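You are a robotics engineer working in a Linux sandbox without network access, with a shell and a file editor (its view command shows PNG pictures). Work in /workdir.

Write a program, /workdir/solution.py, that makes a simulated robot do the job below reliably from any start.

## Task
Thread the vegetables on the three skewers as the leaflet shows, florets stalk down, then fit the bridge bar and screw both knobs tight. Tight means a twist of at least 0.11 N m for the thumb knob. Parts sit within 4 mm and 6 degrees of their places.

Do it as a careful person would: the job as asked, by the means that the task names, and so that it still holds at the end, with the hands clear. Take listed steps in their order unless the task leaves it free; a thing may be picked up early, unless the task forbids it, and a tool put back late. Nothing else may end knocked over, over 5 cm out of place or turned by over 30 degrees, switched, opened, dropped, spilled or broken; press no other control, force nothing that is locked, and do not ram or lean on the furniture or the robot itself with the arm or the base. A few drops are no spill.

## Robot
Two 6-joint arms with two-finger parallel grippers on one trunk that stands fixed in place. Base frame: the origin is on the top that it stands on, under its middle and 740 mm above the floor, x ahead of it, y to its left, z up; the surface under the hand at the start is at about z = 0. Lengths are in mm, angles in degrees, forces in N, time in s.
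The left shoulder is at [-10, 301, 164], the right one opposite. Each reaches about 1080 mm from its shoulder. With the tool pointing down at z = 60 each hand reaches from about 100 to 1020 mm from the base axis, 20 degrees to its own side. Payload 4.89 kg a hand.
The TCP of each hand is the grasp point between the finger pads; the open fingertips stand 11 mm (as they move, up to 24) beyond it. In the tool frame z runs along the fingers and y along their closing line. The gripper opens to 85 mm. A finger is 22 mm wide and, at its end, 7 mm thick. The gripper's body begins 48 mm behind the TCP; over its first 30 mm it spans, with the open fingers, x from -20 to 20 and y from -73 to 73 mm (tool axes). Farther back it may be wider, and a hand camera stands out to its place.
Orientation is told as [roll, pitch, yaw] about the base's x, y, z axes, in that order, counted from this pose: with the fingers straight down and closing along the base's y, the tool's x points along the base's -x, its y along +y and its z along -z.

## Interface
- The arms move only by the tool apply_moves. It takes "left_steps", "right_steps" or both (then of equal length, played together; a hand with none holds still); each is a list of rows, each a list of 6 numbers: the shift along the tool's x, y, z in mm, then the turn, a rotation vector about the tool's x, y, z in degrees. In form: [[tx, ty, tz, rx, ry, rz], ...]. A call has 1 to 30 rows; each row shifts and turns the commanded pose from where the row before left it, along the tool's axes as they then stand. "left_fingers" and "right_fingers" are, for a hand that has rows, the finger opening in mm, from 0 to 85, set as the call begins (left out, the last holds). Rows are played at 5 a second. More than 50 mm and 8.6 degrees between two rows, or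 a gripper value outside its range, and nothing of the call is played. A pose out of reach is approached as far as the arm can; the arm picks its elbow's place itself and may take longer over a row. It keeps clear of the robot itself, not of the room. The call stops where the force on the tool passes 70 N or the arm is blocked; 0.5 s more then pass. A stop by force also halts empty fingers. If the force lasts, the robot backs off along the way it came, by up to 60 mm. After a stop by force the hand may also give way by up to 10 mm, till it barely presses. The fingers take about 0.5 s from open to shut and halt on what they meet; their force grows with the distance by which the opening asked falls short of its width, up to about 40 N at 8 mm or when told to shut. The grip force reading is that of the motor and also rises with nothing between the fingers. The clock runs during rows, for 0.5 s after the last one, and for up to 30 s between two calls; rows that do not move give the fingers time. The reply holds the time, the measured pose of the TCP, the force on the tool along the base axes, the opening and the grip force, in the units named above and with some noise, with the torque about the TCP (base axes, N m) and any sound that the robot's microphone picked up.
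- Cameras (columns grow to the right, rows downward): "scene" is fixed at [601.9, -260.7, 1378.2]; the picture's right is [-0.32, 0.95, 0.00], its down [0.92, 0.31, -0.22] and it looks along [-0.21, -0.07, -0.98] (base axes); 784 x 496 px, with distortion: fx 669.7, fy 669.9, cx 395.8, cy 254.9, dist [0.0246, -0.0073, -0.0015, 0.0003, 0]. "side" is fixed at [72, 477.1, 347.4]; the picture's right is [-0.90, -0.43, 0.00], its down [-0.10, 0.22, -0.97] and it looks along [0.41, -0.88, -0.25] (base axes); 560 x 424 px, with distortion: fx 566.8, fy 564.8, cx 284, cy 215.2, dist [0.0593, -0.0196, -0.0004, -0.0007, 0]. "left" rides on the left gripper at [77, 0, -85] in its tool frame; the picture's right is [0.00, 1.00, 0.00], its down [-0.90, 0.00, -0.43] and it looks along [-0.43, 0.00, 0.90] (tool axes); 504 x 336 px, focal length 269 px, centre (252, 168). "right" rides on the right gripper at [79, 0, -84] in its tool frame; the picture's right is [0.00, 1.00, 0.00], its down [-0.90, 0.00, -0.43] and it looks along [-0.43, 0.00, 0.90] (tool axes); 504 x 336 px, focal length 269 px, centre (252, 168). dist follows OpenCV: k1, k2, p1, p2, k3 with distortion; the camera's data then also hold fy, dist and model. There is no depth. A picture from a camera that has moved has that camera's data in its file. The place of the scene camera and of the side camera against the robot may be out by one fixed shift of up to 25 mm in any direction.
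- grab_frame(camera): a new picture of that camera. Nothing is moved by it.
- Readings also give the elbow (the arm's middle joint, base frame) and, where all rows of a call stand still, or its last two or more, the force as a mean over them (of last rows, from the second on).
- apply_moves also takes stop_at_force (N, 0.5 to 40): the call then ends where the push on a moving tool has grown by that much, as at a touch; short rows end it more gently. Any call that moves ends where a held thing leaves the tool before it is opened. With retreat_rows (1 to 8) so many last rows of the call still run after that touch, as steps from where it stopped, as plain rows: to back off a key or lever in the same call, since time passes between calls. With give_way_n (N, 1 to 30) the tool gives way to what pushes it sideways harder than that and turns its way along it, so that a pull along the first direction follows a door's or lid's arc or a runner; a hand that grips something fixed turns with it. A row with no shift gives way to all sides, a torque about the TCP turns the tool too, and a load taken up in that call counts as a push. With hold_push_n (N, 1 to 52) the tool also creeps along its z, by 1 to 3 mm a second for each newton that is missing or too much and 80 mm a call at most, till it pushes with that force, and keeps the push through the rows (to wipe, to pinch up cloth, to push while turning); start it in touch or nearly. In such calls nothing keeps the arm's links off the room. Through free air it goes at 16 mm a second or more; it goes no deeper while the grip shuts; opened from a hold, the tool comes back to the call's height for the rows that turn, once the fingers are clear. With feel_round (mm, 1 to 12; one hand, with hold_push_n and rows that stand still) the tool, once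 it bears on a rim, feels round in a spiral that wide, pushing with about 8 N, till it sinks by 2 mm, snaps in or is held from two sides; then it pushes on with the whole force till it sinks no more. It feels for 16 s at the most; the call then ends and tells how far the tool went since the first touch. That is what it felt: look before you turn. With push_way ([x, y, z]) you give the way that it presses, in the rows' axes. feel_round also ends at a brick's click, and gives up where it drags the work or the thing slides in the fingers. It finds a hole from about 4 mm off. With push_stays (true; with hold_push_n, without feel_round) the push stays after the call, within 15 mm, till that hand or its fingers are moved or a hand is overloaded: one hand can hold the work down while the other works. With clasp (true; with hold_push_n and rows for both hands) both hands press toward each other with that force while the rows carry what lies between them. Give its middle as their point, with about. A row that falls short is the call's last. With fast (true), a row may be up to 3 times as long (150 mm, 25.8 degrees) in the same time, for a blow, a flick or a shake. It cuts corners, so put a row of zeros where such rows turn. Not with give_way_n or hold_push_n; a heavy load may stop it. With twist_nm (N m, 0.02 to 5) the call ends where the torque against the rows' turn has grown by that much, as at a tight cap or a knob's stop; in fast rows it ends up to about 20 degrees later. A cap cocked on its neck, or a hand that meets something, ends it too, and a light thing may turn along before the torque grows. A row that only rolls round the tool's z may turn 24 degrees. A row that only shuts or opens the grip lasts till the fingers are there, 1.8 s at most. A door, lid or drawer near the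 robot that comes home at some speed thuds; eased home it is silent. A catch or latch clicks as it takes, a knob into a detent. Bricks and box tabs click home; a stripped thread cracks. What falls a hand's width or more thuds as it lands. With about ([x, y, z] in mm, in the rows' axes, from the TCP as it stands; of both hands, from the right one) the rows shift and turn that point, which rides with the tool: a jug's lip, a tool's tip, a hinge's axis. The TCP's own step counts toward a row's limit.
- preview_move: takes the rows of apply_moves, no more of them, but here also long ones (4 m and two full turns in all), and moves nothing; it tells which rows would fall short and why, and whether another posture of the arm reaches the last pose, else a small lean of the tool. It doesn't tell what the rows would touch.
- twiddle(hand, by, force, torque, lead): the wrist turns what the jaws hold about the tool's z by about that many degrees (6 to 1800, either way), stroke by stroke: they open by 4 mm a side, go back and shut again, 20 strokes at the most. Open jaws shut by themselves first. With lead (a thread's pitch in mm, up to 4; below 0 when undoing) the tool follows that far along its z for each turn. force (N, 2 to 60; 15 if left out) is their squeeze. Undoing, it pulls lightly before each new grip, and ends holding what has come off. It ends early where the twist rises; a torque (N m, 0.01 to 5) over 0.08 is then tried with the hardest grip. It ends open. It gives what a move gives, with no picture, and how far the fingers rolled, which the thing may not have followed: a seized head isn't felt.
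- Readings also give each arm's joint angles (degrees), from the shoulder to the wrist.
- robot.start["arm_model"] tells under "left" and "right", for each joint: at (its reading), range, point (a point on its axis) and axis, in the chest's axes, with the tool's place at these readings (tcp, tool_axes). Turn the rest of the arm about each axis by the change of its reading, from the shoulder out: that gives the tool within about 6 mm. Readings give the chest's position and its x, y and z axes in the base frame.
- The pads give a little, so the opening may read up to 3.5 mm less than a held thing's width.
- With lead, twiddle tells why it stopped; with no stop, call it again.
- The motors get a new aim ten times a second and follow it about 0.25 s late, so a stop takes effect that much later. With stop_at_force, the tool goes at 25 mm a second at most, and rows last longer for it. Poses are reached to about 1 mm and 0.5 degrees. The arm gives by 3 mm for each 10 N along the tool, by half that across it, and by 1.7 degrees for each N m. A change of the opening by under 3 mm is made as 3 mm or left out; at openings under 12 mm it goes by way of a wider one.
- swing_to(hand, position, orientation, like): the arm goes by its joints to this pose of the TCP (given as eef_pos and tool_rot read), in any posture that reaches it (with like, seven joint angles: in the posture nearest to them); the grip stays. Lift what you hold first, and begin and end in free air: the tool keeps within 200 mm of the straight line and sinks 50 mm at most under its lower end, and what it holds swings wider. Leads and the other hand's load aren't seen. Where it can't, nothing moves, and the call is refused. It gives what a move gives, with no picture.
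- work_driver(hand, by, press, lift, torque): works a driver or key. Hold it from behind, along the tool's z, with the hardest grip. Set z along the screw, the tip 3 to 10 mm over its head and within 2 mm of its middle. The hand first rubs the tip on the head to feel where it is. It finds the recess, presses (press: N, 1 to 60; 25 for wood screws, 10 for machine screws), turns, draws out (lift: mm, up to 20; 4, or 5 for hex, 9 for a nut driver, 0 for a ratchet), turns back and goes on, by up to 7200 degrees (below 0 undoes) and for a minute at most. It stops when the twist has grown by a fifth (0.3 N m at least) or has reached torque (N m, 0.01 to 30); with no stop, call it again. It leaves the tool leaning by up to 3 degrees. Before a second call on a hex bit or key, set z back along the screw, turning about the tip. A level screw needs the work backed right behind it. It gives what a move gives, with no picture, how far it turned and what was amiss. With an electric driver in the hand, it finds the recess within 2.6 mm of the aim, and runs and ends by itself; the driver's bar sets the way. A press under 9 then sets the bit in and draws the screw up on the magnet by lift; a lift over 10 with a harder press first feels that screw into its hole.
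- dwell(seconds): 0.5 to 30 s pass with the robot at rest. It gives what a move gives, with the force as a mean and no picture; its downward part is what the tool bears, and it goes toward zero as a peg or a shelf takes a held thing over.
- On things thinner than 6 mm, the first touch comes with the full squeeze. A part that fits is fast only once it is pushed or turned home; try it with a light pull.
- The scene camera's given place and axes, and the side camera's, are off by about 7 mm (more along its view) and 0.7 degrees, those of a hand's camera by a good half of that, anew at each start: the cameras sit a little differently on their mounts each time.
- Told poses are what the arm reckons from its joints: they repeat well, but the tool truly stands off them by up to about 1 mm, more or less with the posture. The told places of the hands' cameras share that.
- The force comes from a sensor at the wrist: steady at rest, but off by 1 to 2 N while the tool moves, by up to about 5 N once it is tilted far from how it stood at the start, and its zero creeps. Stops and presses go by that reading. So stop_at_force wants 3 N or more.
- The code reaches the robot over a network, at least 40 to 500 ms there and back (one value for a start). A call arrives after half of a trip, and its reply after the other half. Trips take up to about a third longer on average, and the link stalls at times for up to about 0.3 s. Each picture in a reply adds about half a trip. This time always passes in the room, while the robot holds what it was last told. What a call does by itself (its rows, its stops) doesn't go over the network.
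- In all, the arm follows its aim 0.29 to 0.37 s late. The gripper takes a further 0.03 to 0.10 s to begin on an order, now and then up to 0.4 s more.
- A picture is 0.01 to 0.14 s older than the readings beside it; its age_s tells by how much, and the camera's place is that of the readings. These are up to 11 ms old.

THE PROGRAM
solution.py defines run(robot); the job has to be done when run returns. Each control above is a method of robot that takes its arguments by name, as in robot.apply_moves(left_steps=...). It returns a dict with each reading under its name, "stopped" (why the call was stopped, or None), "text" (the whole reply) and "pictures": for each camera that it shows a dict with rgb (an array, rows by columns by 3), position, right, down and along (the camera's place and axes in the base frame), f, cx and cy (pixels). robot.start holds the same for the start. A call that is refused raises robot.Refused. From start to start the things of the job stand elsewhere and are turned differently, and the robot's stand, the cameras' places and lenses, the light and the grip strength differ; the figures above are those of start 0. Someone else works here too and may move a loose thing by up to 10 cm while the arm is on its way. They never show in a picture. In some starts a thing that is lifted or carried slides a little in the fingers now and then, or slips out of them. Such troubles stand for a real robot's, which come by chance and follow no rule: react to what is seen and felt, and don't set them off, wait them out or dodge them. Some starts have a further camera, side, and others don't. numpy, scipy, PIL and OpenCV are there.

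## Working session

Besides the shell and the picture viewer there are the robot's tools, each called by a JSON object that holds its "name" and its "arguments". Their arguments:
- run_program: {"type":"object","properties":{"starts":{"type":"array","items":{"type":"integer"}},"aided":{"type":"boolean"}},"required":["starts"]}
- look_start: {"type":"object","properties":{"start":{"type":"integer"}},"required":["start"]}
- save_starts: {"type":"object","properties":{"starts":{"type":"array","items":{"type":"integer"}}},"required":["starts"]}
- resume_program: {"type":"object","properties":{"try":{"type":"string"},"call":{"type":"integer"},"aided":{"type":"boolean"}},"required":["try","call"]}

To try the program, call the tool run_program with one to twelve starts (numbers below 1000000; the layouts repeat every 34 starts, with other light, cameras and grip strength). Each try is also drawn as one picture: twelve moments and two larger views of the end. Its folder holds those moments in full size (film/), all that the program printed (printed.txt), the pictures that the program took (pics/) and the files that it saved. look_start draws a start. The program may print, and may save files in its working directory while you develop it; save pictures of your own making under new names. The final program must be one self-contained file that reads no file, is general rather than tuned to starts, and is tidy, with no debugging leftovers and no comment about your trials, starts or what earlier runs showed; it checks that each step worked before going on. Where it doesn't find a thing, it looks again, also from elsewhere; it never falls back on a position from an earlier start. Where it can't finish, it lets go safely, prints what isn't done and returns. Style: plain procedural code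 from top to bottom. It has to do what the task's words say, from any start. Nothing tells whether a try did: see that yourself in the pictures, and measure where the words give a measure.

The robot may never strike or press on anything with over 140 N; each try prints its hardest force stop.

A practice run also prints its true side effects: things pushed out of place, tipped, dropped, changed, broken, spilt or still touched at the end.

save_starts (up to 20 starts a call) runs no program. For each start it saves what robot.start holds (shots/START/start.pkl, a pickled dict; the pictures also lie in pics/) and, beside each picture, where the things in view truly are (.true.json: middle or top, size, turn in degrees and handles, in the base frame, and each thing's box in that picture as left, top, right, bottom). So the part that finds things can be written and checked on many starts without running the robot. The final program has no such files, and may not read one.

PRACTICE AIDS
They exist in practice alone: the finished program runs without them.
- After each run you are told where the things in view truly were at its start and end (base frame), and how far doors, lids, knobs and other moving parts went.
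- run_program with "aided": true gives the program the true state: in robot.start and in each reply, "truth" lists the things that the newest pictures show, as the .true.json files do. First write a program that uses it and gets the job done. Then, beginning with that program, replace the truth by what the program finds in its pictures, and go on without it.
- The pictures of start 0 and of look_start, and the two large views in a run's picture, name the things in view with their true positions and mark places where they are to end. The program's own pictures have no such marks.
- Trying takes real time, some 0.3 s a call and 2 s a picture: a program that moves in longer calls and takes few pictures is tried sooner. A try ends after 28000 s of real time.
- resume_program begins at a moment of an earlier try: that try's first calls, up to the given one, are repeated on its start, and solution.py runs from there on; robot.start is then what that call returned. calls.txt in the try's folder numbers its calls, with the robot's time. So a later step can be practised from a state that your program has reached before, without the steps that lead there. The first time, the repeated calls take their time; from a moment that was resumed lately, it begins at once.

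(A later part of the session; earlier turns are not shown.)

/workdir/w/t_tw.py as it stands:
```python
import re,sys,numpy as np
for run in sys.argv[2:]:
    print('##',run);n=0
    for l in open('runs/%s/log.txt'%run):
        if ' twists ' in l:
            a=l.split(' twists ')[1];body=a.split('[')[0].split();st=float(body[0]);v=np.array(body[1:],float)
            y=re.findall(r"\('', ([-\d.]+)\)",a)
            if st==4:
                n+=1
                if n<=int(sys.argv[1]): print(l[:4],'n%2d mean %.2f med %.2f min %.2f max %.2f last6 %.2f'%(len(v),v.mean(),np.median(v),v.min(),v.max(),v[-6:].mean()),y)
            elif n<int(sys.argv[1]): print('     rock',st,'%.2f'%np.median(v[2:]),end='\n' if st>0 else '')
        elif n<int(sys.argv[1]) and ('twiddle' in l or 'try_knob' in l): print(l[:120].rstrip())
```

{"name": "run_program", "arguments": {"starts": [42,43,45,50,52,53], "aided": true}}

```text
start 42: the program ran to its end; ended at 1222 s after 615 calls; force stops 0; side effects: none; picture: runs/043_start42/film.png
truly, at the start (base frame, mm): roasting stand middle [368.0, -140.0, 62.0], turned -90.0 degrees; corn cob round middle [268.0, -82.0, 11.0], turned -22.0 degrees; pepper square middle [116.0, -298.0, 6.0], turned -34.0 degrees; courgette round middle [156.0, -148.0, 10.0], turned -84.0 degrees; cored floret middle [352.0, -299.0, 24.0], turned 93.0 degrees; courgette round middle [191.0, 73.0, 10.0], turned 166.0 degrees; cored floret middle [484.0, -246.0, 16.0], turned -98.0 degrees; corn cob round middle [441.0, 34.0, 19.0], turned 158.0 degrees; pepper square middle [210.0, -222.0, 6.0], turned -85.0 degrees; pepper square middle [470.0, -348.0, 14.0], turned 123.0 degrees; courgette round middle [196.0, 238.0,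 10.0], turned -6.0 degrees; cored floret middle [537.0, -461.0, 16.0], turned -173.0 degrees; corn cob round middle [236.0, 142.0, 16.0], turned 145.0 degrees; bridge bar middle [471.0, -114.0, 5.0], turned 79.0 degrees; thumb knob middle [285.0, -253.0, 9.0], turned 5.0 degrees; thumb knob middle [152.0, -233.0, 9.0], turned -61.0 degrees
truly, at the end (base frame, mm): roasting stand middle [366.0, -139.0, 62.0], turned -90.0 degrees; corn cob round middle [366.0, -73.0, 27.0], turned -126.0 degrees; pepper square middle [366.0, -139.0, 96.0], turned 0.0 degrees; courgette round middle [366.0, -140.0, 26.0], turned 7.0 degrees; cored floret middle [365.0, -205.0, 64.0], turned 173.0 degrees; courgette round middle [366.0, -73.0, 60.0], turned -102.0 degrees; cored floret middle [366.0, -140.0, 52.0], turned -14.0 degrees; corn cob round middle [366.0, -139.0, 79.0], turned -97.0 degrees; pepper square middle [366.0, -205.0, 22.0], turned -90.0 degrees; pepper square middle [367.0, -73.0, 44.0], turned 0.0 degrees; courgette round middle [365.0, -206.0, 38.0], turned -95.0 degrees; cored floret middle [367.0, -73.0, 86.0], turned -86.0 degrees; corn cob round middle [366.0, -205.0, 91.0], turned 67.0 degrees; bridge bar middle [366.0, -140.0, 107.0], turned 90.0 degrees; thumb knob middle [366.0, -73.0, 120.0], turned 22.0 degrees; thumb knob middle [365.0, -205.0, 120.0], turned -180.0 degrees
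Done: all threaded, the bar is on and both knobs are tight.
real 2917 s cpu 55 s

start 43: the program ran to its end; ended at 1323 s after 716 calls; force stops 0; side effects: none; picture: runs/043_start43/film.png
truly, at the start (base frame, mm): roasting stand middle [390.0, -155.0, 62.0], turned -90.0 degrees; corn cob round middle [249.0, 229.0, 11.0], turned 176.0 degrees; pepper square middle [137.0, -257.0, 6.0], turned -146.0 degrees; courgette round middle [283.0, -268.0, 15.0], turned -88.0 degrees; cored floret middle [529.0, -475.0, 16.0], turned 70.0 degrees; courgette round middle [488.0, -24.0, 10.0], turned 1.0 degrees; cored floret middle [192.0, -388.0, 16.0], turned -153.0 degrees; corn cob round middle [441.0, 116.0, 19.0], turned 129.0 degrees; pepper square middle [339.0, -482.0, 6.0], turned -17.0 degrees; pepper square middle [261.0, -102.0, 6.0], turned -101.0 degrees; courgette round middle [297.0, 20.0, 18.0], turned -110.0 degrees; cored floret middle [381.0, -313.0, 24.0], turned -174.0 degrees; corn cob round middle [583.0, 172.0, 11.0], turned -128.0 degrees; bridge bar middle [478.0, -151.0, 5.0], turned -96.0 degrees; thumb knob middle [286.0, -200.0, 9.0], turned -62.0 degrees; thumb knob middle [128.0, -122.0, 9.0], turned 96.0 degrees
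truly, at the end (base frame, mm): roasting stand middle [387.0, -152.0, 62.0], turned -90.0 degrees; corn cob round middle [387.0, -219.0, 91.0], turned -69.0 degrees; pepper square middle [388.0, -87.0, 44.0], turned 92.0 degrees; courgette round middle [386.0, -218.0, 38.0], turned -23.0 degrees; cored floret middle [388.0, -87.0, 86.0], turned -32.0 degrees; courgette round middle [386.0, -152.0, 26.0], turned -92.0 degrees; cored floret middle [386.0, -219.0, 64.0], turned -135.0 degrees; corn cob round middle [387.0, -87.0, 27.0], turned -128.0 degrees; pepper square middle [387.0, -151.0, 96.0], turned -90.0 degrees; pepper square middle [387.0, -219.0, 22.0], turned 92.0 degrees; courgette round middle [388.0, -86.0, 60.0], turned -20.0 degrees; cored floret middle [387.0, -152.0, 52.0], turned -9.0 degrees; corn cob round middle [387.0, -152.0, 79.0], turned 155.0 degrees; bridge bar middle [387.0, -152.0, 107.0], turned -90.0 degrees; thumb knob middle [388.0, -86.0, 120.0], turned -55.0 degrees; thumb knob middle [387.0, -218.0, 120.0], turned -37.0 degrees
Done: all threaded, the bar is on and both knobs are tight.
real 3065 s cpu 63 s

start 45: the program ran to its end; ended at 1404 s after 728 calls; force stops 0; side effects: none; picture: runs/043_start45/film.png
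truly, at the start (base frame, mm): roasting stand middle [339.0, -130.0, 62.0], turned -94.0 degrees; corn cob round middle [105.0, 120.0, 11.0], turned 52.0 degrees; pepper square middle [160.0, -173.0, 6.0], turned -16.0 degrees; courgette round middle [325.0, 117.0, 18.0], turned -50.0 degrees; cored floret middle [317.0, -406.0, 24.0], turned 8.0 degrees; courgette round middle [485.0, 66.0, 18.0], turned -55.0 degrees; cored floret middle [412.0, -406.0, 24.0], turned -113.0 degrees; corn cob round middle [103.0, -53.0, 11.0], turned -62.0 degrees; pepper square middle [422.0, -306.0, 14.0], turned 15.0 degrees; pepper square middle [239.0, -246.0, 6.0], turned -68.0 degrees; courgette round middle [391.0, 209.0, 10.0], turned -152.0 degrees; cored floret middle [565.0, -441.0, 16.0], turned 69.0 degrees; corn cob round middle [456.0, -12.0, 17.0], turned 178.0 degrees; bridge bar middle [494.0, -129.0, 5.0], turned 94.0 degrees; thumb knob middle [189.0, -108.0, 9.0], turned -22.0 degrees; leaflet middle [629.0, -127.0, 133.0], turned -89.0 degrees
truly, at the end (base frame, mm): roasting stand middle [338.0, -129.0, 62.0], turned -94.0 degrees; corn cob round middle [332.0, -194.0, 91.0], turned 144.0 degrees; pepper square middle [342.0, -62.0, 44.0], turned -95.0 degrees; courgette round middle [338.0, -128.0, 26.0], turned 19.0 degrees; cored floret middle [332.0, -194.0, 64.0], turned 125.0 degrees; courgette round middle [333.0, -194.0, 38.0], turned -148.0 degrees; cored floret middle [338.0, -129.0, 52.0], turned -17.0 degrees; corn cob round middle [337.0, -129.0, 79.0], turned 38.0 degrees; pepper square middle [337.0, -130.0, 96.0], turned 96.0 degrees; pepper square middle [332.0, -194.0, 22.0], turned 177.0 degrees; courgette round middle [343.0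, -62.0, 60.0], turned -71.0 degrees; cored floret middle [342.0, -62.0, 86.0], turned -45.0 degrees; corn cob round middle [342.0, -62.0, 27.0], turned 105.0 degrees; bridge bar middle [338.0, -129.0, 107.0], turned 86.0 degrees; thumb knob middle [342.0, -63.0, 120.0], turned 3.0 degrees; thumb knob middle [333.0, -195.0, 120.0], turned -118.0 degrees
Done: all threaded, the bar is on and both knobs are tight.
real 3337 s cpu 55 s

start 50: the program ran to its end; ended at 1433 s after 649 calls; force stops 0; side effects: none; picture: runs/043_start50/film.png
truly, at the start (base frame, mm): roasting stand middle [343.0, -160.0, 62.0], turned -81.0 degrees; corn cob round middle [294.0, 219.0, 11.0], turned -134.0 degrees; pepper square middle [296.0, -327.0, 14.0], turned -90.0 degrees; courgette round middle [358.0, 7.0, 18.0], turned -176.0 degrees; cored floret middle [464.0, -292.0, 24.0], turned -81.0 degrees; courgette round middle [219.0, -185.0, 10.0], turned -3.0 degrees; cored floret middle [561.0, -493.0, 16.0], turned -63.0 degrees; corn cob round middle [225.0, 60.0, 18.0], turned 125.0 degrees; pepper square middle [367.0, -383.0, 14.0], turned -90.0 degrees; pepper square middle [165.0, -283.0, 6.0], turned -20.0 degrees; courgette round middle [458.0, -30.0, 10.0], turned -57.0 degrees; cored floret middle [327.0, -486.0, 16.0], turned -129.0 degrees; corn cob round middle [629.0, 103.0, 11.0], turned -47.0 degrees; bridge bar middle [463.0, -167.0, 5.0], turned -80.0 degrees; thumb knob middle [175.0, -123.0, 9.0], turned 0.0 degrees; thumb knob middle [215.0, -439.0, 9.0], turned -50.0 degrees
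truly, at the end (base frame, mm): roasting stand middle [340.0, -159.0, 62.0], turned -82.0 degrees; corn cob round middle [339.0, -159.0, 79.0], turned 142.0 degrees; pepper square middle [350.0, -224.0, 22.0], turned -172.0 degrees; courgette round middle [350.0, -224.0, 38.0], turned 98.0 degrees; cored floret middle [340.0, -159.0, 52.0], turned 13.0 degrees; courgette round middle [341.0, -158.0, 26.0], turned -84.0 degrees; cored floret middle [330.0, -94.0, 86.0], turned -150.0 degrees; corn cob round middle [330.0, -93.0, 27.0], turned -134.0 degrees; pepper square middle [340.0, -158.0, 96.0], turned -81.0 degrees; pepper square middle [331.0, -93.0, 44.0], turned 8.0 degrees; courgette round middle [332.0, -94.0, 60.0], turned 44.0 degrees; cored floret middle [350.0, -223.0, 64.0], turned 174.0 degrees; corn cob round middle [349.0, -224.0, 91.0], turned -97.0 degrees; bridge bar middle [340.0, -159.0, 107.0], turned -82.0 degrees; thumb knob middle [350.0, -224.0, 120.0], turned -136.0 degrees; thumb knob middle [331.0, -93.0, 120.0], turned -38.0 degrees
Done: all threaded, the bar is on and both knobs are tight.
real 3240 s cpu 56 s

start 52: the program ran to its end; ended at 1575 s after 707 calls; force stops 0; side effects: none; picture: runs/043_start52/film.png
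truly, at the start (base frame, mm): roasting stand middle [368.0, -240.0, 62.0], turned -90.0 degrees; corn cob round middle [587.0, 80.0, 11.0], turned -25.0 degrees; pepper square middle [177.0, -521.0, 6.0], turned -33.0 degrees; courgette round middle [243.0, -62.0, 15.0], turned -65.0 degrees; cored floret middle [264.0, -401.0, 24.0], turned -78.0 degrees; courgette round middle [470.0, -164.0, 10.0], turned -155.0 degrees; cored floret middle [502.0, -553.0, 16.0], turned 58.0 degrees; corn cob round middle [306.0, -8.0, 19.0], turned -93.0 degrees; pepper square middle [370.0, -582.0, 6.0], turned -137.0 degrees; pepper square middle [194.0, -418.0, 6.0], turned -66.0 degrees; courgette round middle [200.0, 27.0, 10.0], turned 102.0 degrees; cored floret middle [281.0, -518.0, 24.0], turned -146.0 degrees; corn cob round middle [394.0, 116.0, 11.0], turned -166.0 degrees; bridge bar middle [210.0, -218.0, 5.0], turned -81.0 degrees; thumb knob middle [489.0, -342.0, 9.0], turned 152.0 degrees; thumb knob middle [265.0, -158.0, 9.0], turned 102.0 degrees
truly, at the end (base frame, mm): roasting stand middle [365.0, -240.0, 62.0], turned -89.0 degrees; corn cob round middle [365.0, -305.0, 91.0], turned -107.0 degrees; pepper square middle [365.0, -175.0, 44.0], turned 90.0 degrees; courgette round middle [366.0, -307.0, 38.0], turned 16.0 degrees; cored floret middle [365.0, -240.0, 52.0], turned -160.0 degrees; courgette round middle [365.0, -240.0, 26.0], turned -95.0 degrees; cored floret middle [365.0, -175.0, 86.0], turned -70.0 degrees; corn cob round middle [365.0, -174.0, 27.0], turned 16.0 degrees; pepper square middle [364.0, -239.0, 96.0], turned -90.0 degrees; pepper square middle [365.0, -307.0, 22.0], turned -1.0 degrees; courgette round middle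 [365.0, -173.0, 60.0], turned -164.0 degrees; cored floret middle [366.0, -306.0, 64.0], turned 109.0 degrees; corn cob round middle [365.0, -239.0, 79.0], turned -80.0 degrees; bridge bar middle [364.0, -240.0, 107.0], turned 91.0 degrees; thumb knob middle [366.0, -306.0, 120.0], turned 27.0 degrees; thumb knob middle [364.0, -174.0, 120.0], turned 107.0 degrees
Done: all threaded, the bar is on and both knobs are tight.
real 3606 s cpu 56 s

start 53: the program ran to its end; ended at 1256 s after 641 calls; force stops 0; side effects: none; picture: runs/043_start53/film.png
truly, at the start (base frame, mm): roasting stand middle [326.0, -117.0, 62.0], turned -87.0 degrees; corn cob round middle [450.0, 233.0, 11.0], turned 2.0 degrees; pepper square middle [199.0, -363.0, 6.0], turned -109.0 degrees; courgette round middle [199.0, -11.0, 10.0], turned 1.0 degrees; cored floret middle [309.0, -459.0, 17.0], turned -117.0 degrees; courgette round middle [553.0, 202.0, 10.0], turned -16.0 degrees; cored floret middle [477.0, -413.0, 24.0], turned -97.0 degrees; corn cob round middle [210.0, 174.0, 11.0], turned -9.0 degrees; pepper square middle [232.0, -137.0, 6.0], turned -87.0 degrees; pepper square middle [269.0, -266.0, 6.0], turned 88.0 degrees; courgette round middle [492.0, -24.0, 10.0], turned 133.0 degrees; cored floret middle [403.0, -492.0, 16.0], turned 177.0 degrees; corn cob round middle [189.0, 96.0, 11.0], turned -154.0 degrees; bridge bar middle [444.0, -159.0, 5.0], turned 88.0 degrees; thumb knob middle [202.0, -230.0, 9.0], turned -145.0 degrees; thumb knob middle [227.0, -83.0, 9.0], turned 130.0 degrees
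truly, at the end (base frame, mm): roasting stand middle [323.0, -115.0, 62.0], turned -87.0 degrees; corn cob round middle [325.0, -182.0, 91.0], turned 122.0 degrees; pepper square middle [323.0, -114.0, 96.0], turned 91.0 degrees; courgette round middle [323.0, -115.0, 26.0], turned 80.0 degrees; cored floret middle [321.0, -50.0, 86.0], turned 112.0 degrees; courgette round middle [320.0, -48.0, 60.0], turned -103.0 degrees; cored floret middle [323.0, -115.0, 52.0], turned -144.0 degrees; corn cob round middle [324.0, -114.0, 79.0], turned 93.0 degrees; pepper square middle [327.0, -180.0, 22.0], turned -177.0 degrees; pepper square middle [320.0, -49.0, 44.0], turned -179.0 degrees; courgette round middle [325.0, -180.0, 38.0], turned 60.0 degrees; cored floret middle [325.0, -181.0, 64.0], turned -82.0 degrees; corn cob round middle [320.0, -48.0, 27.0], turned -62.0 degrees; bridge bar middle [323.0, -115.0, 107.0], turned 93.0 degrees; thumb knob middle [326.0, -181.0, 120.0], turned 84.0 degrees; thumb knob middle [320.0, -49.0, 120.0], turned -69.0 degrees
Done: all threaded, the bar is on and both knobs are tight.
real 2840 s cpu 57 s
```

```bash
cd /workdir; for r in runs/043_*; do echo "## $r"; grep -E "FAILED|NOT THERE|STOP|refused|EXTRA|False|put_down|drag|try_knob" $r/log.txt | cut -c1-140; done; python w/t_tw.py 12 043_start42 043_start43 043_start45 043_start50 043_start52 043_start53 | grep -vE "twiddle|try_knob" | cut -c1-90
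```

```text
## runs/043_start42
1117 2465  try_knob 1
1170 2699  try_knob 0
1217 2914  try_knob 0
## runs/043_start43
 455  448    STOP ['take'] [ 193.5 -387.9  100. ] w 34.8 0.1N F [-0.2, -0.2, -0.1] stopped in row 5 (left hand): the held thing left the too
 463  454    measure_stand [0.0]FAILED v77
 624  621    STOP ['take'] [248.1 228.4  94.9] w 39.3 0.0N F [-0.2, -0.3, -0.1] stopped in row 6 (left hand): the held thing left the tool; 
 633  627    measure_stand [0.59]FAILED v104
 698  690   sight_skewer FAILED
 708  702    STOP ['put_down'] [492.9 220.   34.5] w 22.0 43.1N F [0.1, -0.4, -0.3] stopped in row 15 (left hand): the force on the tool cha
 711  704   put_down [492.1 219.9 104.8]
 717  709    measure_stand [0.0]FAILED v118
1223 2639  try_knob 1
1273 2866  try_knob 0
1318 3063  try_knob 0
## runs/043_start45
 601  647   take left FAILED [ 421.9 -305.7   14. ] tilt 0.0 yaw 16.2 w 51.2 0.0N F [-1.1, -1.3, -0.6]
1267 2694  try_knob 0
1333 3019  try_knob 0
1398 3334  try_knob 0
## runs/043_start50
 808  776    STOP ['put_down'] [217.7 -78.9  28.2] w 26.4 32.6N F [0.6, 0.5, 1.0] stopped in row 17 (left hand): the force on the tool chang
 812  778   put_down [217.8 -78.8  97.9]
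1306 2680  try_knob 1
1363 2942  try_knob 0
1427 3236  try_knob 0
## runs/043_start52
 790  776    STOP ['sight_skewer'] [ 529.1 -131.7  202.5] w 38.2 0.2N F [-0.4, -0.1, 0.4] stopped in row 8 (right hand): the held thing left
 790  776   sight_skewer FAILED
 790  776   sight_skewer FAILED
 790  776   sight_skewer FAILED
1434 3006  try_knob 1
1499 3292  try_knob 0
1570 3602  try_knob 0
## runs/043_start53
 497  505    STOP ['put_down'] [327.5 202.8  30.5] w 38.4 13.3N F [-1.4, 0.7, -0.3] stopped in row 15 (left hand): the force on the tool cha
 500  509   put_down [328.  202.6 100.3]
 691  716   examine NOT THERE [ 203.  -231.     8.5]
1171 2500  try_knob 0
1199 2609  try_knob 0
1251 2837  try_knob 0
## 043_start42
1093 n18 mean 0.12 med 0.08 min -0.03 max 0.39 last6 0.28 ['46.0', '-156.0']
1112 n14 mean 0.27 med 0.28 min 0.09 max 0.41 last6 0.31 ['30.0', '-156.0']
1145 n19 mean 0.31 med 0.31 min 0.19 max 0.43 last6 0.30 ['30.0', '-179.0']
1165 n14 mean 0.29 med 0.30 min 0.15 max 0.44 last6 0.29 ['30.0', '-180.0']
1193 n14 mean 0.32 med 0.33 min 0.14 max 0.42 last6 0.35 ['27.0', '-180.0']
1212 n14 mean 0.30 med 0.33 min 0.12 max 0.41 last6 0.30 ['23.0', '-180.0']
## 043_start43
1180 n22 mean 0.18 med 0.10 min 0.03 max 0.48 last6 0.09 ['-49.0', '-10.0']
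1199 n14 mean 0.28 med 0.29 min 0.16 max 0.42 last6 0.33 ['-52.0', '-10.0']
1218 n14 mean 0.30 med 0.30 min 0.09 max 0.43 last6 0.36 ['-53.0', '-10.0']
1248 n17 mean 0.30 med 0.29 min 0.16 max 0.49 last6 0.31 ['-53.0', '-35.0']
1268 n17 mean 0.30 med 0.30 min 0.14 max 0.44 last6 0.29 ['-53.0', '-37.0']
1296 n14 mean 0.29 med 0.33 min 0.04 max 0.42 last6 0.36 ['-55.0', '-37.0']
1313 n14 mean 0.30 med 0.33 min 0.16 max 0.41 last6 0.35 ['-55.0', '-37.0']
## 043_start45
1233 n22 mean 0.20 med 0.20 min 0.11 max 0.28 last6 0.20 ['29.0']
1261 n22 mean 0.18 med 0.18 min 0.10 max 0.27 last6 0.16 ['21.0']
1299 n22 mean 0.19 med 0.20 min 0.09 max 0.28 last6 0.15 ['21.0', '-117.0']
1327 n22 mean 0.20 med 0.20 min 0.10 max 0.30 last6 0.16 ['21.0', '-118.0']
1365 n22 mean 0.17 med 0.17 min 0.04 max 0.28 last6 0.20 ['4.0']
1393 n22 mean 0.19 med 0.20 min 0.10 max 0.30 last6 0.21 ['3.0']
## 043_start50
1270 n17 mean 0.18 med 0.15 min 0.02 max 0.42 last6 0.31 ['-112.0', '-17.0']
1300 n19 mean 0.29 med 0.28 min 0.17 max 0.40 last6 0.28 ['-112.0', '-35.0']
1334 n14 mean 0.30 med 0.31 min 0.17 max 0.41 last6 0.35 ['-134.0', '-35.0']
1357 n14 mean 0.31 med 0.32 min 0.17 max 0.41 last6 0.36 ['-136.0', '-35.0']
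1397 n19 mean 0.28 med 0.29 min 0.05 max 0.43 last6 0.29 ['-136.0', '-36.0']
1421 n14 mean 0.26 med 0.27 min 0.11 max 0.38 last6 0.28 ['-136.0', '-38.0']
## 043_start52
1391 n17 mean 0.16 med 0.15 min 0.01 max 0.36 last6 0.29 ['45.0', '146.0']
1426 n22 mean 0.25 med 0.26 min 0.16 max 0.36 last6 0.25 ['45.0', '125.0']
1467 n14 mean 0.27 med 0.29 min 0.13 max 0.39 last6 0.35 ['28.0', '125.0']
1492 n14 mean 0.27 med 0.26 min 0.16 max 0.38 last6 0.29 ['27.0', '125.0']
1535 n15 mean 0.26 med 0.27 min 0.08 max 0.38 last6 0.29 ['27.0', '110.0']
1563 n17 mean 0.27 med 0.27 min 0.14 max 0.35 last6 0.29 ['27.0', '107.0']
## 043_start53
1147 n16 mean 0.22 med 0.21 min 0.07 max 0.39 last6 0.28 ['112.0', '-33.0']
1166 n14 mean 0.34 med 0.34 min 0.21 max 0.52 last6 0.30 ['112.0', '-37.0']
1194 n14 mean 0.36 med 0.35 min 0.14 max 0.51 last6 0.44 ['84.0', '-37.0']
1226 n19 mean 0.26 med 0.28 min 0.07 max 0.47 last6 0.29 ['84.0', '-68.0']
1246 n14 mean 0.35 med 0.34 min 0.19 max 0.47 last6 0.30 ['84.0', '-69.0']
```

View /workdir/runs/043_start52/film.png

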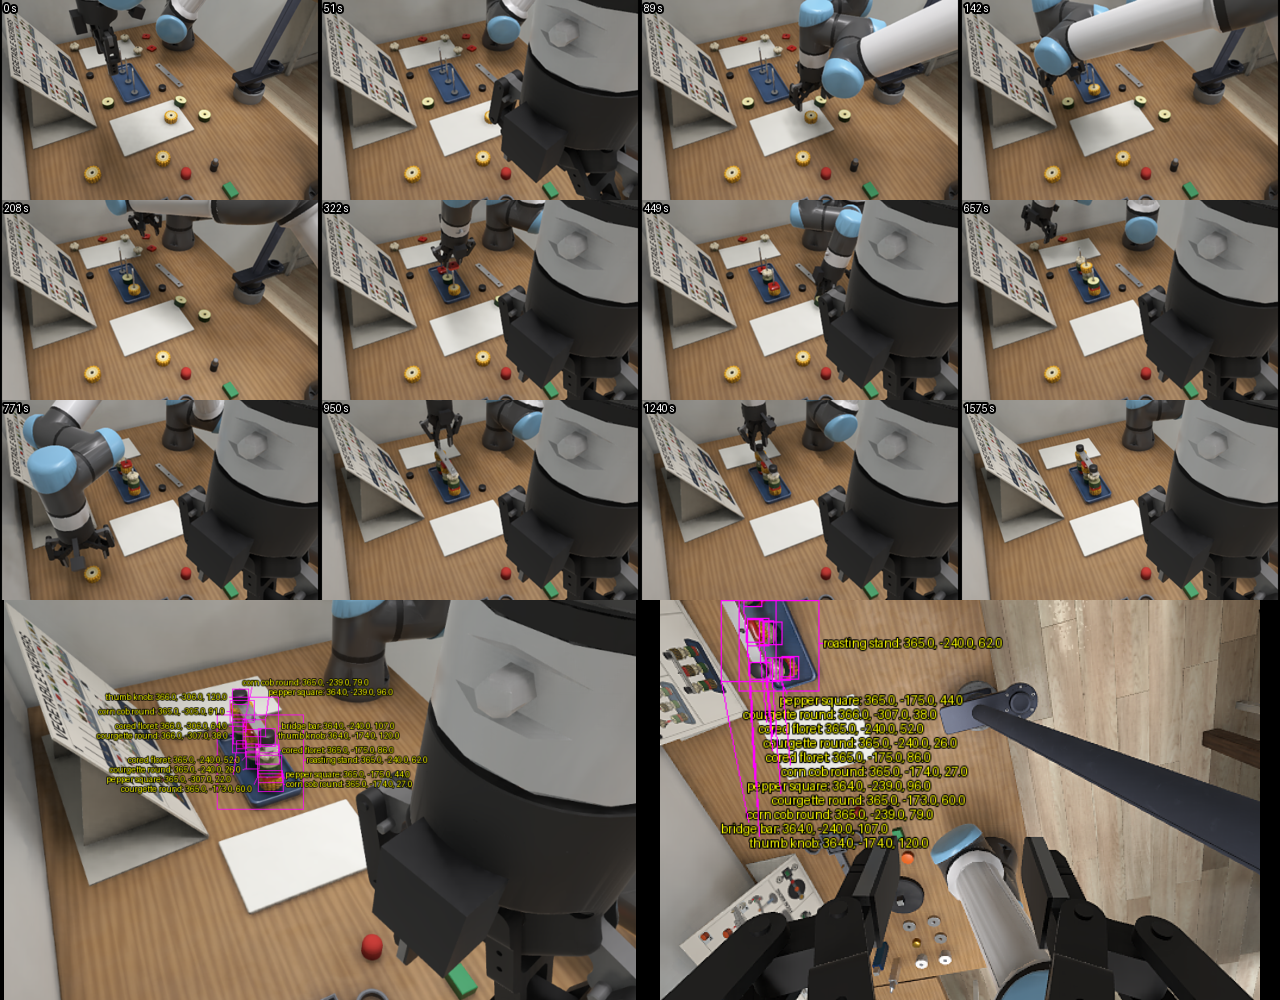

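```bash
cd /workdir; cat w/build.sh; cp -r src w/src_v8; sh w/build.sh final; cp solution.py w/final_before_tidy.py; python - <<'E'
import ast,re,collections
s=open('solution.py').read();t=ast.parse(s)
names=collections.Counter(n.id for n in ast.walk(t) if isinstance(n,ast.Name) and isinstance(n.ctx,ast.Load))
for n in t.body:
    if isinstance(n,ast.FunctionDef):
        if not names[n.name]: print('unused fn',n.name)
        loads={x.id for x in ast.walk(n) if isinstance(x,ast.Name) and isinstance(x.ctx,ast.Load)}
        st={x.id for x in ast.walk(n) if isinstance(x,ast.Name) and isinstance(x.ctx,ast.Store)}|{a.arg for a in n.args.args}
        if st-loads-{'_'}: print('unused in',n.name,st-loads-{'_'})
    elif isinstance(n,ast.Assign):
        for x in ast.walk(n):
            if isinstance(x,ast.Name) and isinstance(x.ctx,ast.Store) and not names[x.id]: print('unused',x.id)
L=s.split('\n');print(len(L),[sum(len(l)>k for l in L) for k in(100,120,125,130)])
print([n.name for n in t.body if isinstance(n,ast.FunctionDef) and not ast.get_docstring(n) and n.end_lineno-n.lineno>5])
E
awk 'length>120{print FILENAME":"FNR": "$0}' src/*.py | sed 's/^src\///'
```

```text
cd /workdir; if [ "$1" = final ]; then cat src/[a-y]_*.py > solution.py; else cat src/[a-y]_*.py w/z_dev.py $1 > solution.py; fi; python -m py_compile solution.py && wc -l solution.py
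1696 solution.py
1697 [205, 48, 25, 10]
['develop', 'features', 'begin', 'scan', 'choose_hand', 'run']
b_arm.py:146:     for (end, other_end, radius), margin in itertools.zip_longest(other_links + [hand_rod], HAND_MARGINS, fillvalue=4.0):
b_arm.py:151:         gap[:, some] = np.minimum(gap[:, some], rod_distance(points[:, some], end[:, None], other_end[:, None]) - radius - margin)
b_arm.py:206:         extra = ends[0] + dice.random((300, 6)) * (goal - ends[0]) + spread * dice.normal(size=(300, 6)) * [25, 25, 25, 25, 15, 30]
b_arm.py:290:     length = np.cumsum(np.maximum(np.linalg.norm(steps[:, :3], axis=1) / 44, np.linalg.norm(steps[:, 3:], axis=1) / 7.4))
b_arm.py:310:     room = [clearance(cell, hand, joints_of(cell, hand), each)[0] for each in np.linspace(opening_of(cell, hand), opening, 5)]
c_view.py:69:                      for end, other_end, radius in arm_links(cell, arm, joints_of(cell, arm))[1][:4 if arm == hand else 8]]}
c_view.py:89:             "corn": np.maximum(ramp(red, 0.1, 0.17), yellow) * ramp(red, 0.6, 0.48) * ramp(green, 0.1, 0.2) * ramp(light, 32, 48),
c_view.py:93:             "knob": ramp(light, 105, 75) * ramp(red, 0.15, 0.08) * ramp(blue - red, 0.2, 0.13) * ramp(green, 0.15, 0.09),
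c_view.py:145:     axes, off_middle = np.repeat(axes, len(spots), axis=0), np.tile(np.linalg.norm(spots[:, :2], axis=1) / away, len(axes))
c_view.py:157:         good = (clearance(cell, hand, joints[some], 85.0, floor=52.0) > 5) & sight_is_free(cell, hand, joints[some], target)
e_fit.py:95:                 slope = np.stack([np.sum((project(view, points + 0.1 * axis) - pixels) * outward, 1) * 10 for axis in np.eye(3)], 1)
f_find.py:17:     return np.max([sample(view["maps"][material] * view["free"], project(view, points)) for view in views], axis=0) > 0.6
f_find.py:28:     cell["leaflets"] = [(max(LEAFLET_LIMIT, np.percentile(fronts[run][8:-8], 85) - 2), MAP_Y[run][0] - 3, MAP_Y[run][-1] + 3)
f_find.py:42:             blot_out(mask, view, rings((23, COLLAR_TOP), (23, stack_top(cell, index))) + skewer_foot(cell["stand"], index))
f_find.py:54:         weight = sample(clear_of_furniture(cell, view), pixels) * ramp(steep, 0.55, 1.0) ** 2 * (sight @ view["eye"][:3, 2] < -30)
f_find.py:59:     return dict({name: (share * on_table / (total + 1e-6)).astype(np.float32) for name, share in maps.items()}, seen=total)
f_find.py:106:             score = round_spot(chart[kind] - chart["glare"], radius) + np.maximum(round_spot(chart["glare"], radius, 3.0), 0)
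g_survey.py:5:     cell = {"robot": robot, "reading": start, "stand": None, "stacks": [[], [], []], "bar_on": False, "tight": set(), "parts": [],
g_survey.py:38:     for roll, pitch, yaw, z in ((0, -10, 0, 250), (0, -5, -55, 230), (22, 0, -20, 210), (0, 20, 0, 200), (-22, 0, 20, 210), (0, -5, 55, 230)):
g_survey.py:52:     """Looks over the table from the left to the wall, each time again from other places, and notes all that it shows."""
h_grasp.py:22:     """The directions, square to the part's hole and nearly level, along which the fingers can close on it, with their costs."""
h_grasp.py:32:     return np.array([(x, side * (opening / 2 + out), fingertip(width) - back) for side in (-1, 1) for x in (-11.5, 0, 11.5)
h_grasp.py:44:     """Tool poses that would take the part, with their way of approach, the part's width, its lean in the hand, and their costs."""
h_grasp.py:49:         leans = [0, 10, -10, 20, -20, 30, -30, 42, -42, MOST_LEAN, -MOST_LEAN] + [along_hole] * int(2 < abs(along_hole) < 60)
h_grasp.py:68:     """For each tool pose, whether one of these balls comes lower than that over something other than bare table or board."""
h_grasp.py:109:     way = np.linalg.norm((solve_joints(cell, hand, [plan[1] for plan in plans])[0] - joints_of(cell, hand)) * JOINT_SWEEP, axis=1)
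h_grasp.py:123:     blocked = np.mean(~bare[map_cells(outline + np.linspace(0, 1, 8)[:, None, None, None] * shifts[:, None])], axis=(0, 2))
h_grasp.py:126:     holds_there = sum(np.sum(feasible(as_if_parked(cell, OTHER[hand]), hand, tools, 55.0, floor=-15.0) > 0, axis=1) for hand in SIDE)
h_grasp.py:143:     for (shift_cost, shift), lead in itertools.product(drag_shifts(cell, part), np.array([0, 0.14, 0.28]) * WIDTH[part["kind"]]):
h_grasp.py:148:         costs = shift_cost + lead ** 2 / 8 + 8 * (1 + tools[:, 2, 2]) + np.maximum(12 - room, 0) + 2 * np.maximum(2 - room, 0)
h_grasp.py:158:         costs[hand] = plans[0][0] if plans else 40 + min((plan[0] for plan in plan_drag(alone, hand, part)), default=100)
h_grasp.py:204:     """Closes the fingers just enough to hold the part without bruising it. Returns whether they found it as wide as it looked."""
h_grasp.py:252:     stopped = move_straight(cell, hand, shifted(tool, 6 * up), 6, stop_at_force=6) or move_straight(cell, hand, tool, 3, stop_at_force=6)
h_grasp.py:253:     if (not stopped or np.linalg.norm(pose_of(cell, hand)[:3, 3] - tool[:3, 3]) < 2.5) and close_on(cell, hand, kind, width):
h_grasp.py:279:     uprights = make_pose(np.reshape([MAP[spot] for spot in spots], (-1, 1, 3)) + 15 * UP, turn(np.arange(0, 360, 30)[:, None] * UP) @ TOOL_DOWN)
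h_grasp.py:283:         lowest = np.minimum(corners_of(kind, tools @ grip)[..., 2].min(1), carry(tools, finger_points(opening, width))[..., 2].min(1) - 1)
h_grasp.py:285:         left = np.minimum(feasible(cell, hand, tools, opening, floor=-15.0), feasible(cell, hand, shifted(tools, LIFT * UP), opening, load))
h_grasp.py:287:         order = np.argsort(np.linalg.norm((solve_joints(cell, hand, tools)[0] - joints_of(cell, hand)) * JOINT_SWEEP, axis=1))
i_thread.py:40:     """Measures the stand from above the skewer, checks the held part's seat in the fingers, and holds the part ready."""
i_thread.py:89:     """Comes down gently on the skewer's tip at this tool pose, and goes on a little way where the hole takes the tip."""
i_thread.py:117:     touching, deepest = on_skewer(cell, index, np.array([[SKEWER_TOP + HEIGHT[kind] / 2], [lowest]]), spin) @ np.linalg.inv(hold["grip"])
i_thread.py:162:     """Rolls the tool on in small steps, and returns the twist against it after each. Ends early once that stays high."""
i_thread.py:195:         spins = [spin for spin in spins if all((spin + more) % 360 in spins for more in range(-STROKE // 2, STROKE // 2 + 1, 15))]
i_thread.py:201:                 blocked = move_straight(cell, hand, shifted(tool, 30 * UP)) or move_straight(cell, hand, tool, 4, stop_at_force=5)
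j_job.py:5:     parts = [part for part in cell["parts"] if part["kind"] == kind and len(part["hands failed"]) <= search + 4 * part["sure"]]
j_job.py:7:                key=lambda part: doubt(cell, part["pose"], part["score"] + part["sure"]) + 200 * len(part["hands failed"]))
j_job.py:16:         if views is None or tilt(part["pose"]) < 5 and part["kind"] != "pepper" or choose_hand(cell, part, index) == hand:
j_job.py:90:     undone += ["bridge bar"] * (not cell["bar_on"]) + [f"{SKEWERS[index]} knob" for index in (0, 2) if index not in cell["tight"]]
```

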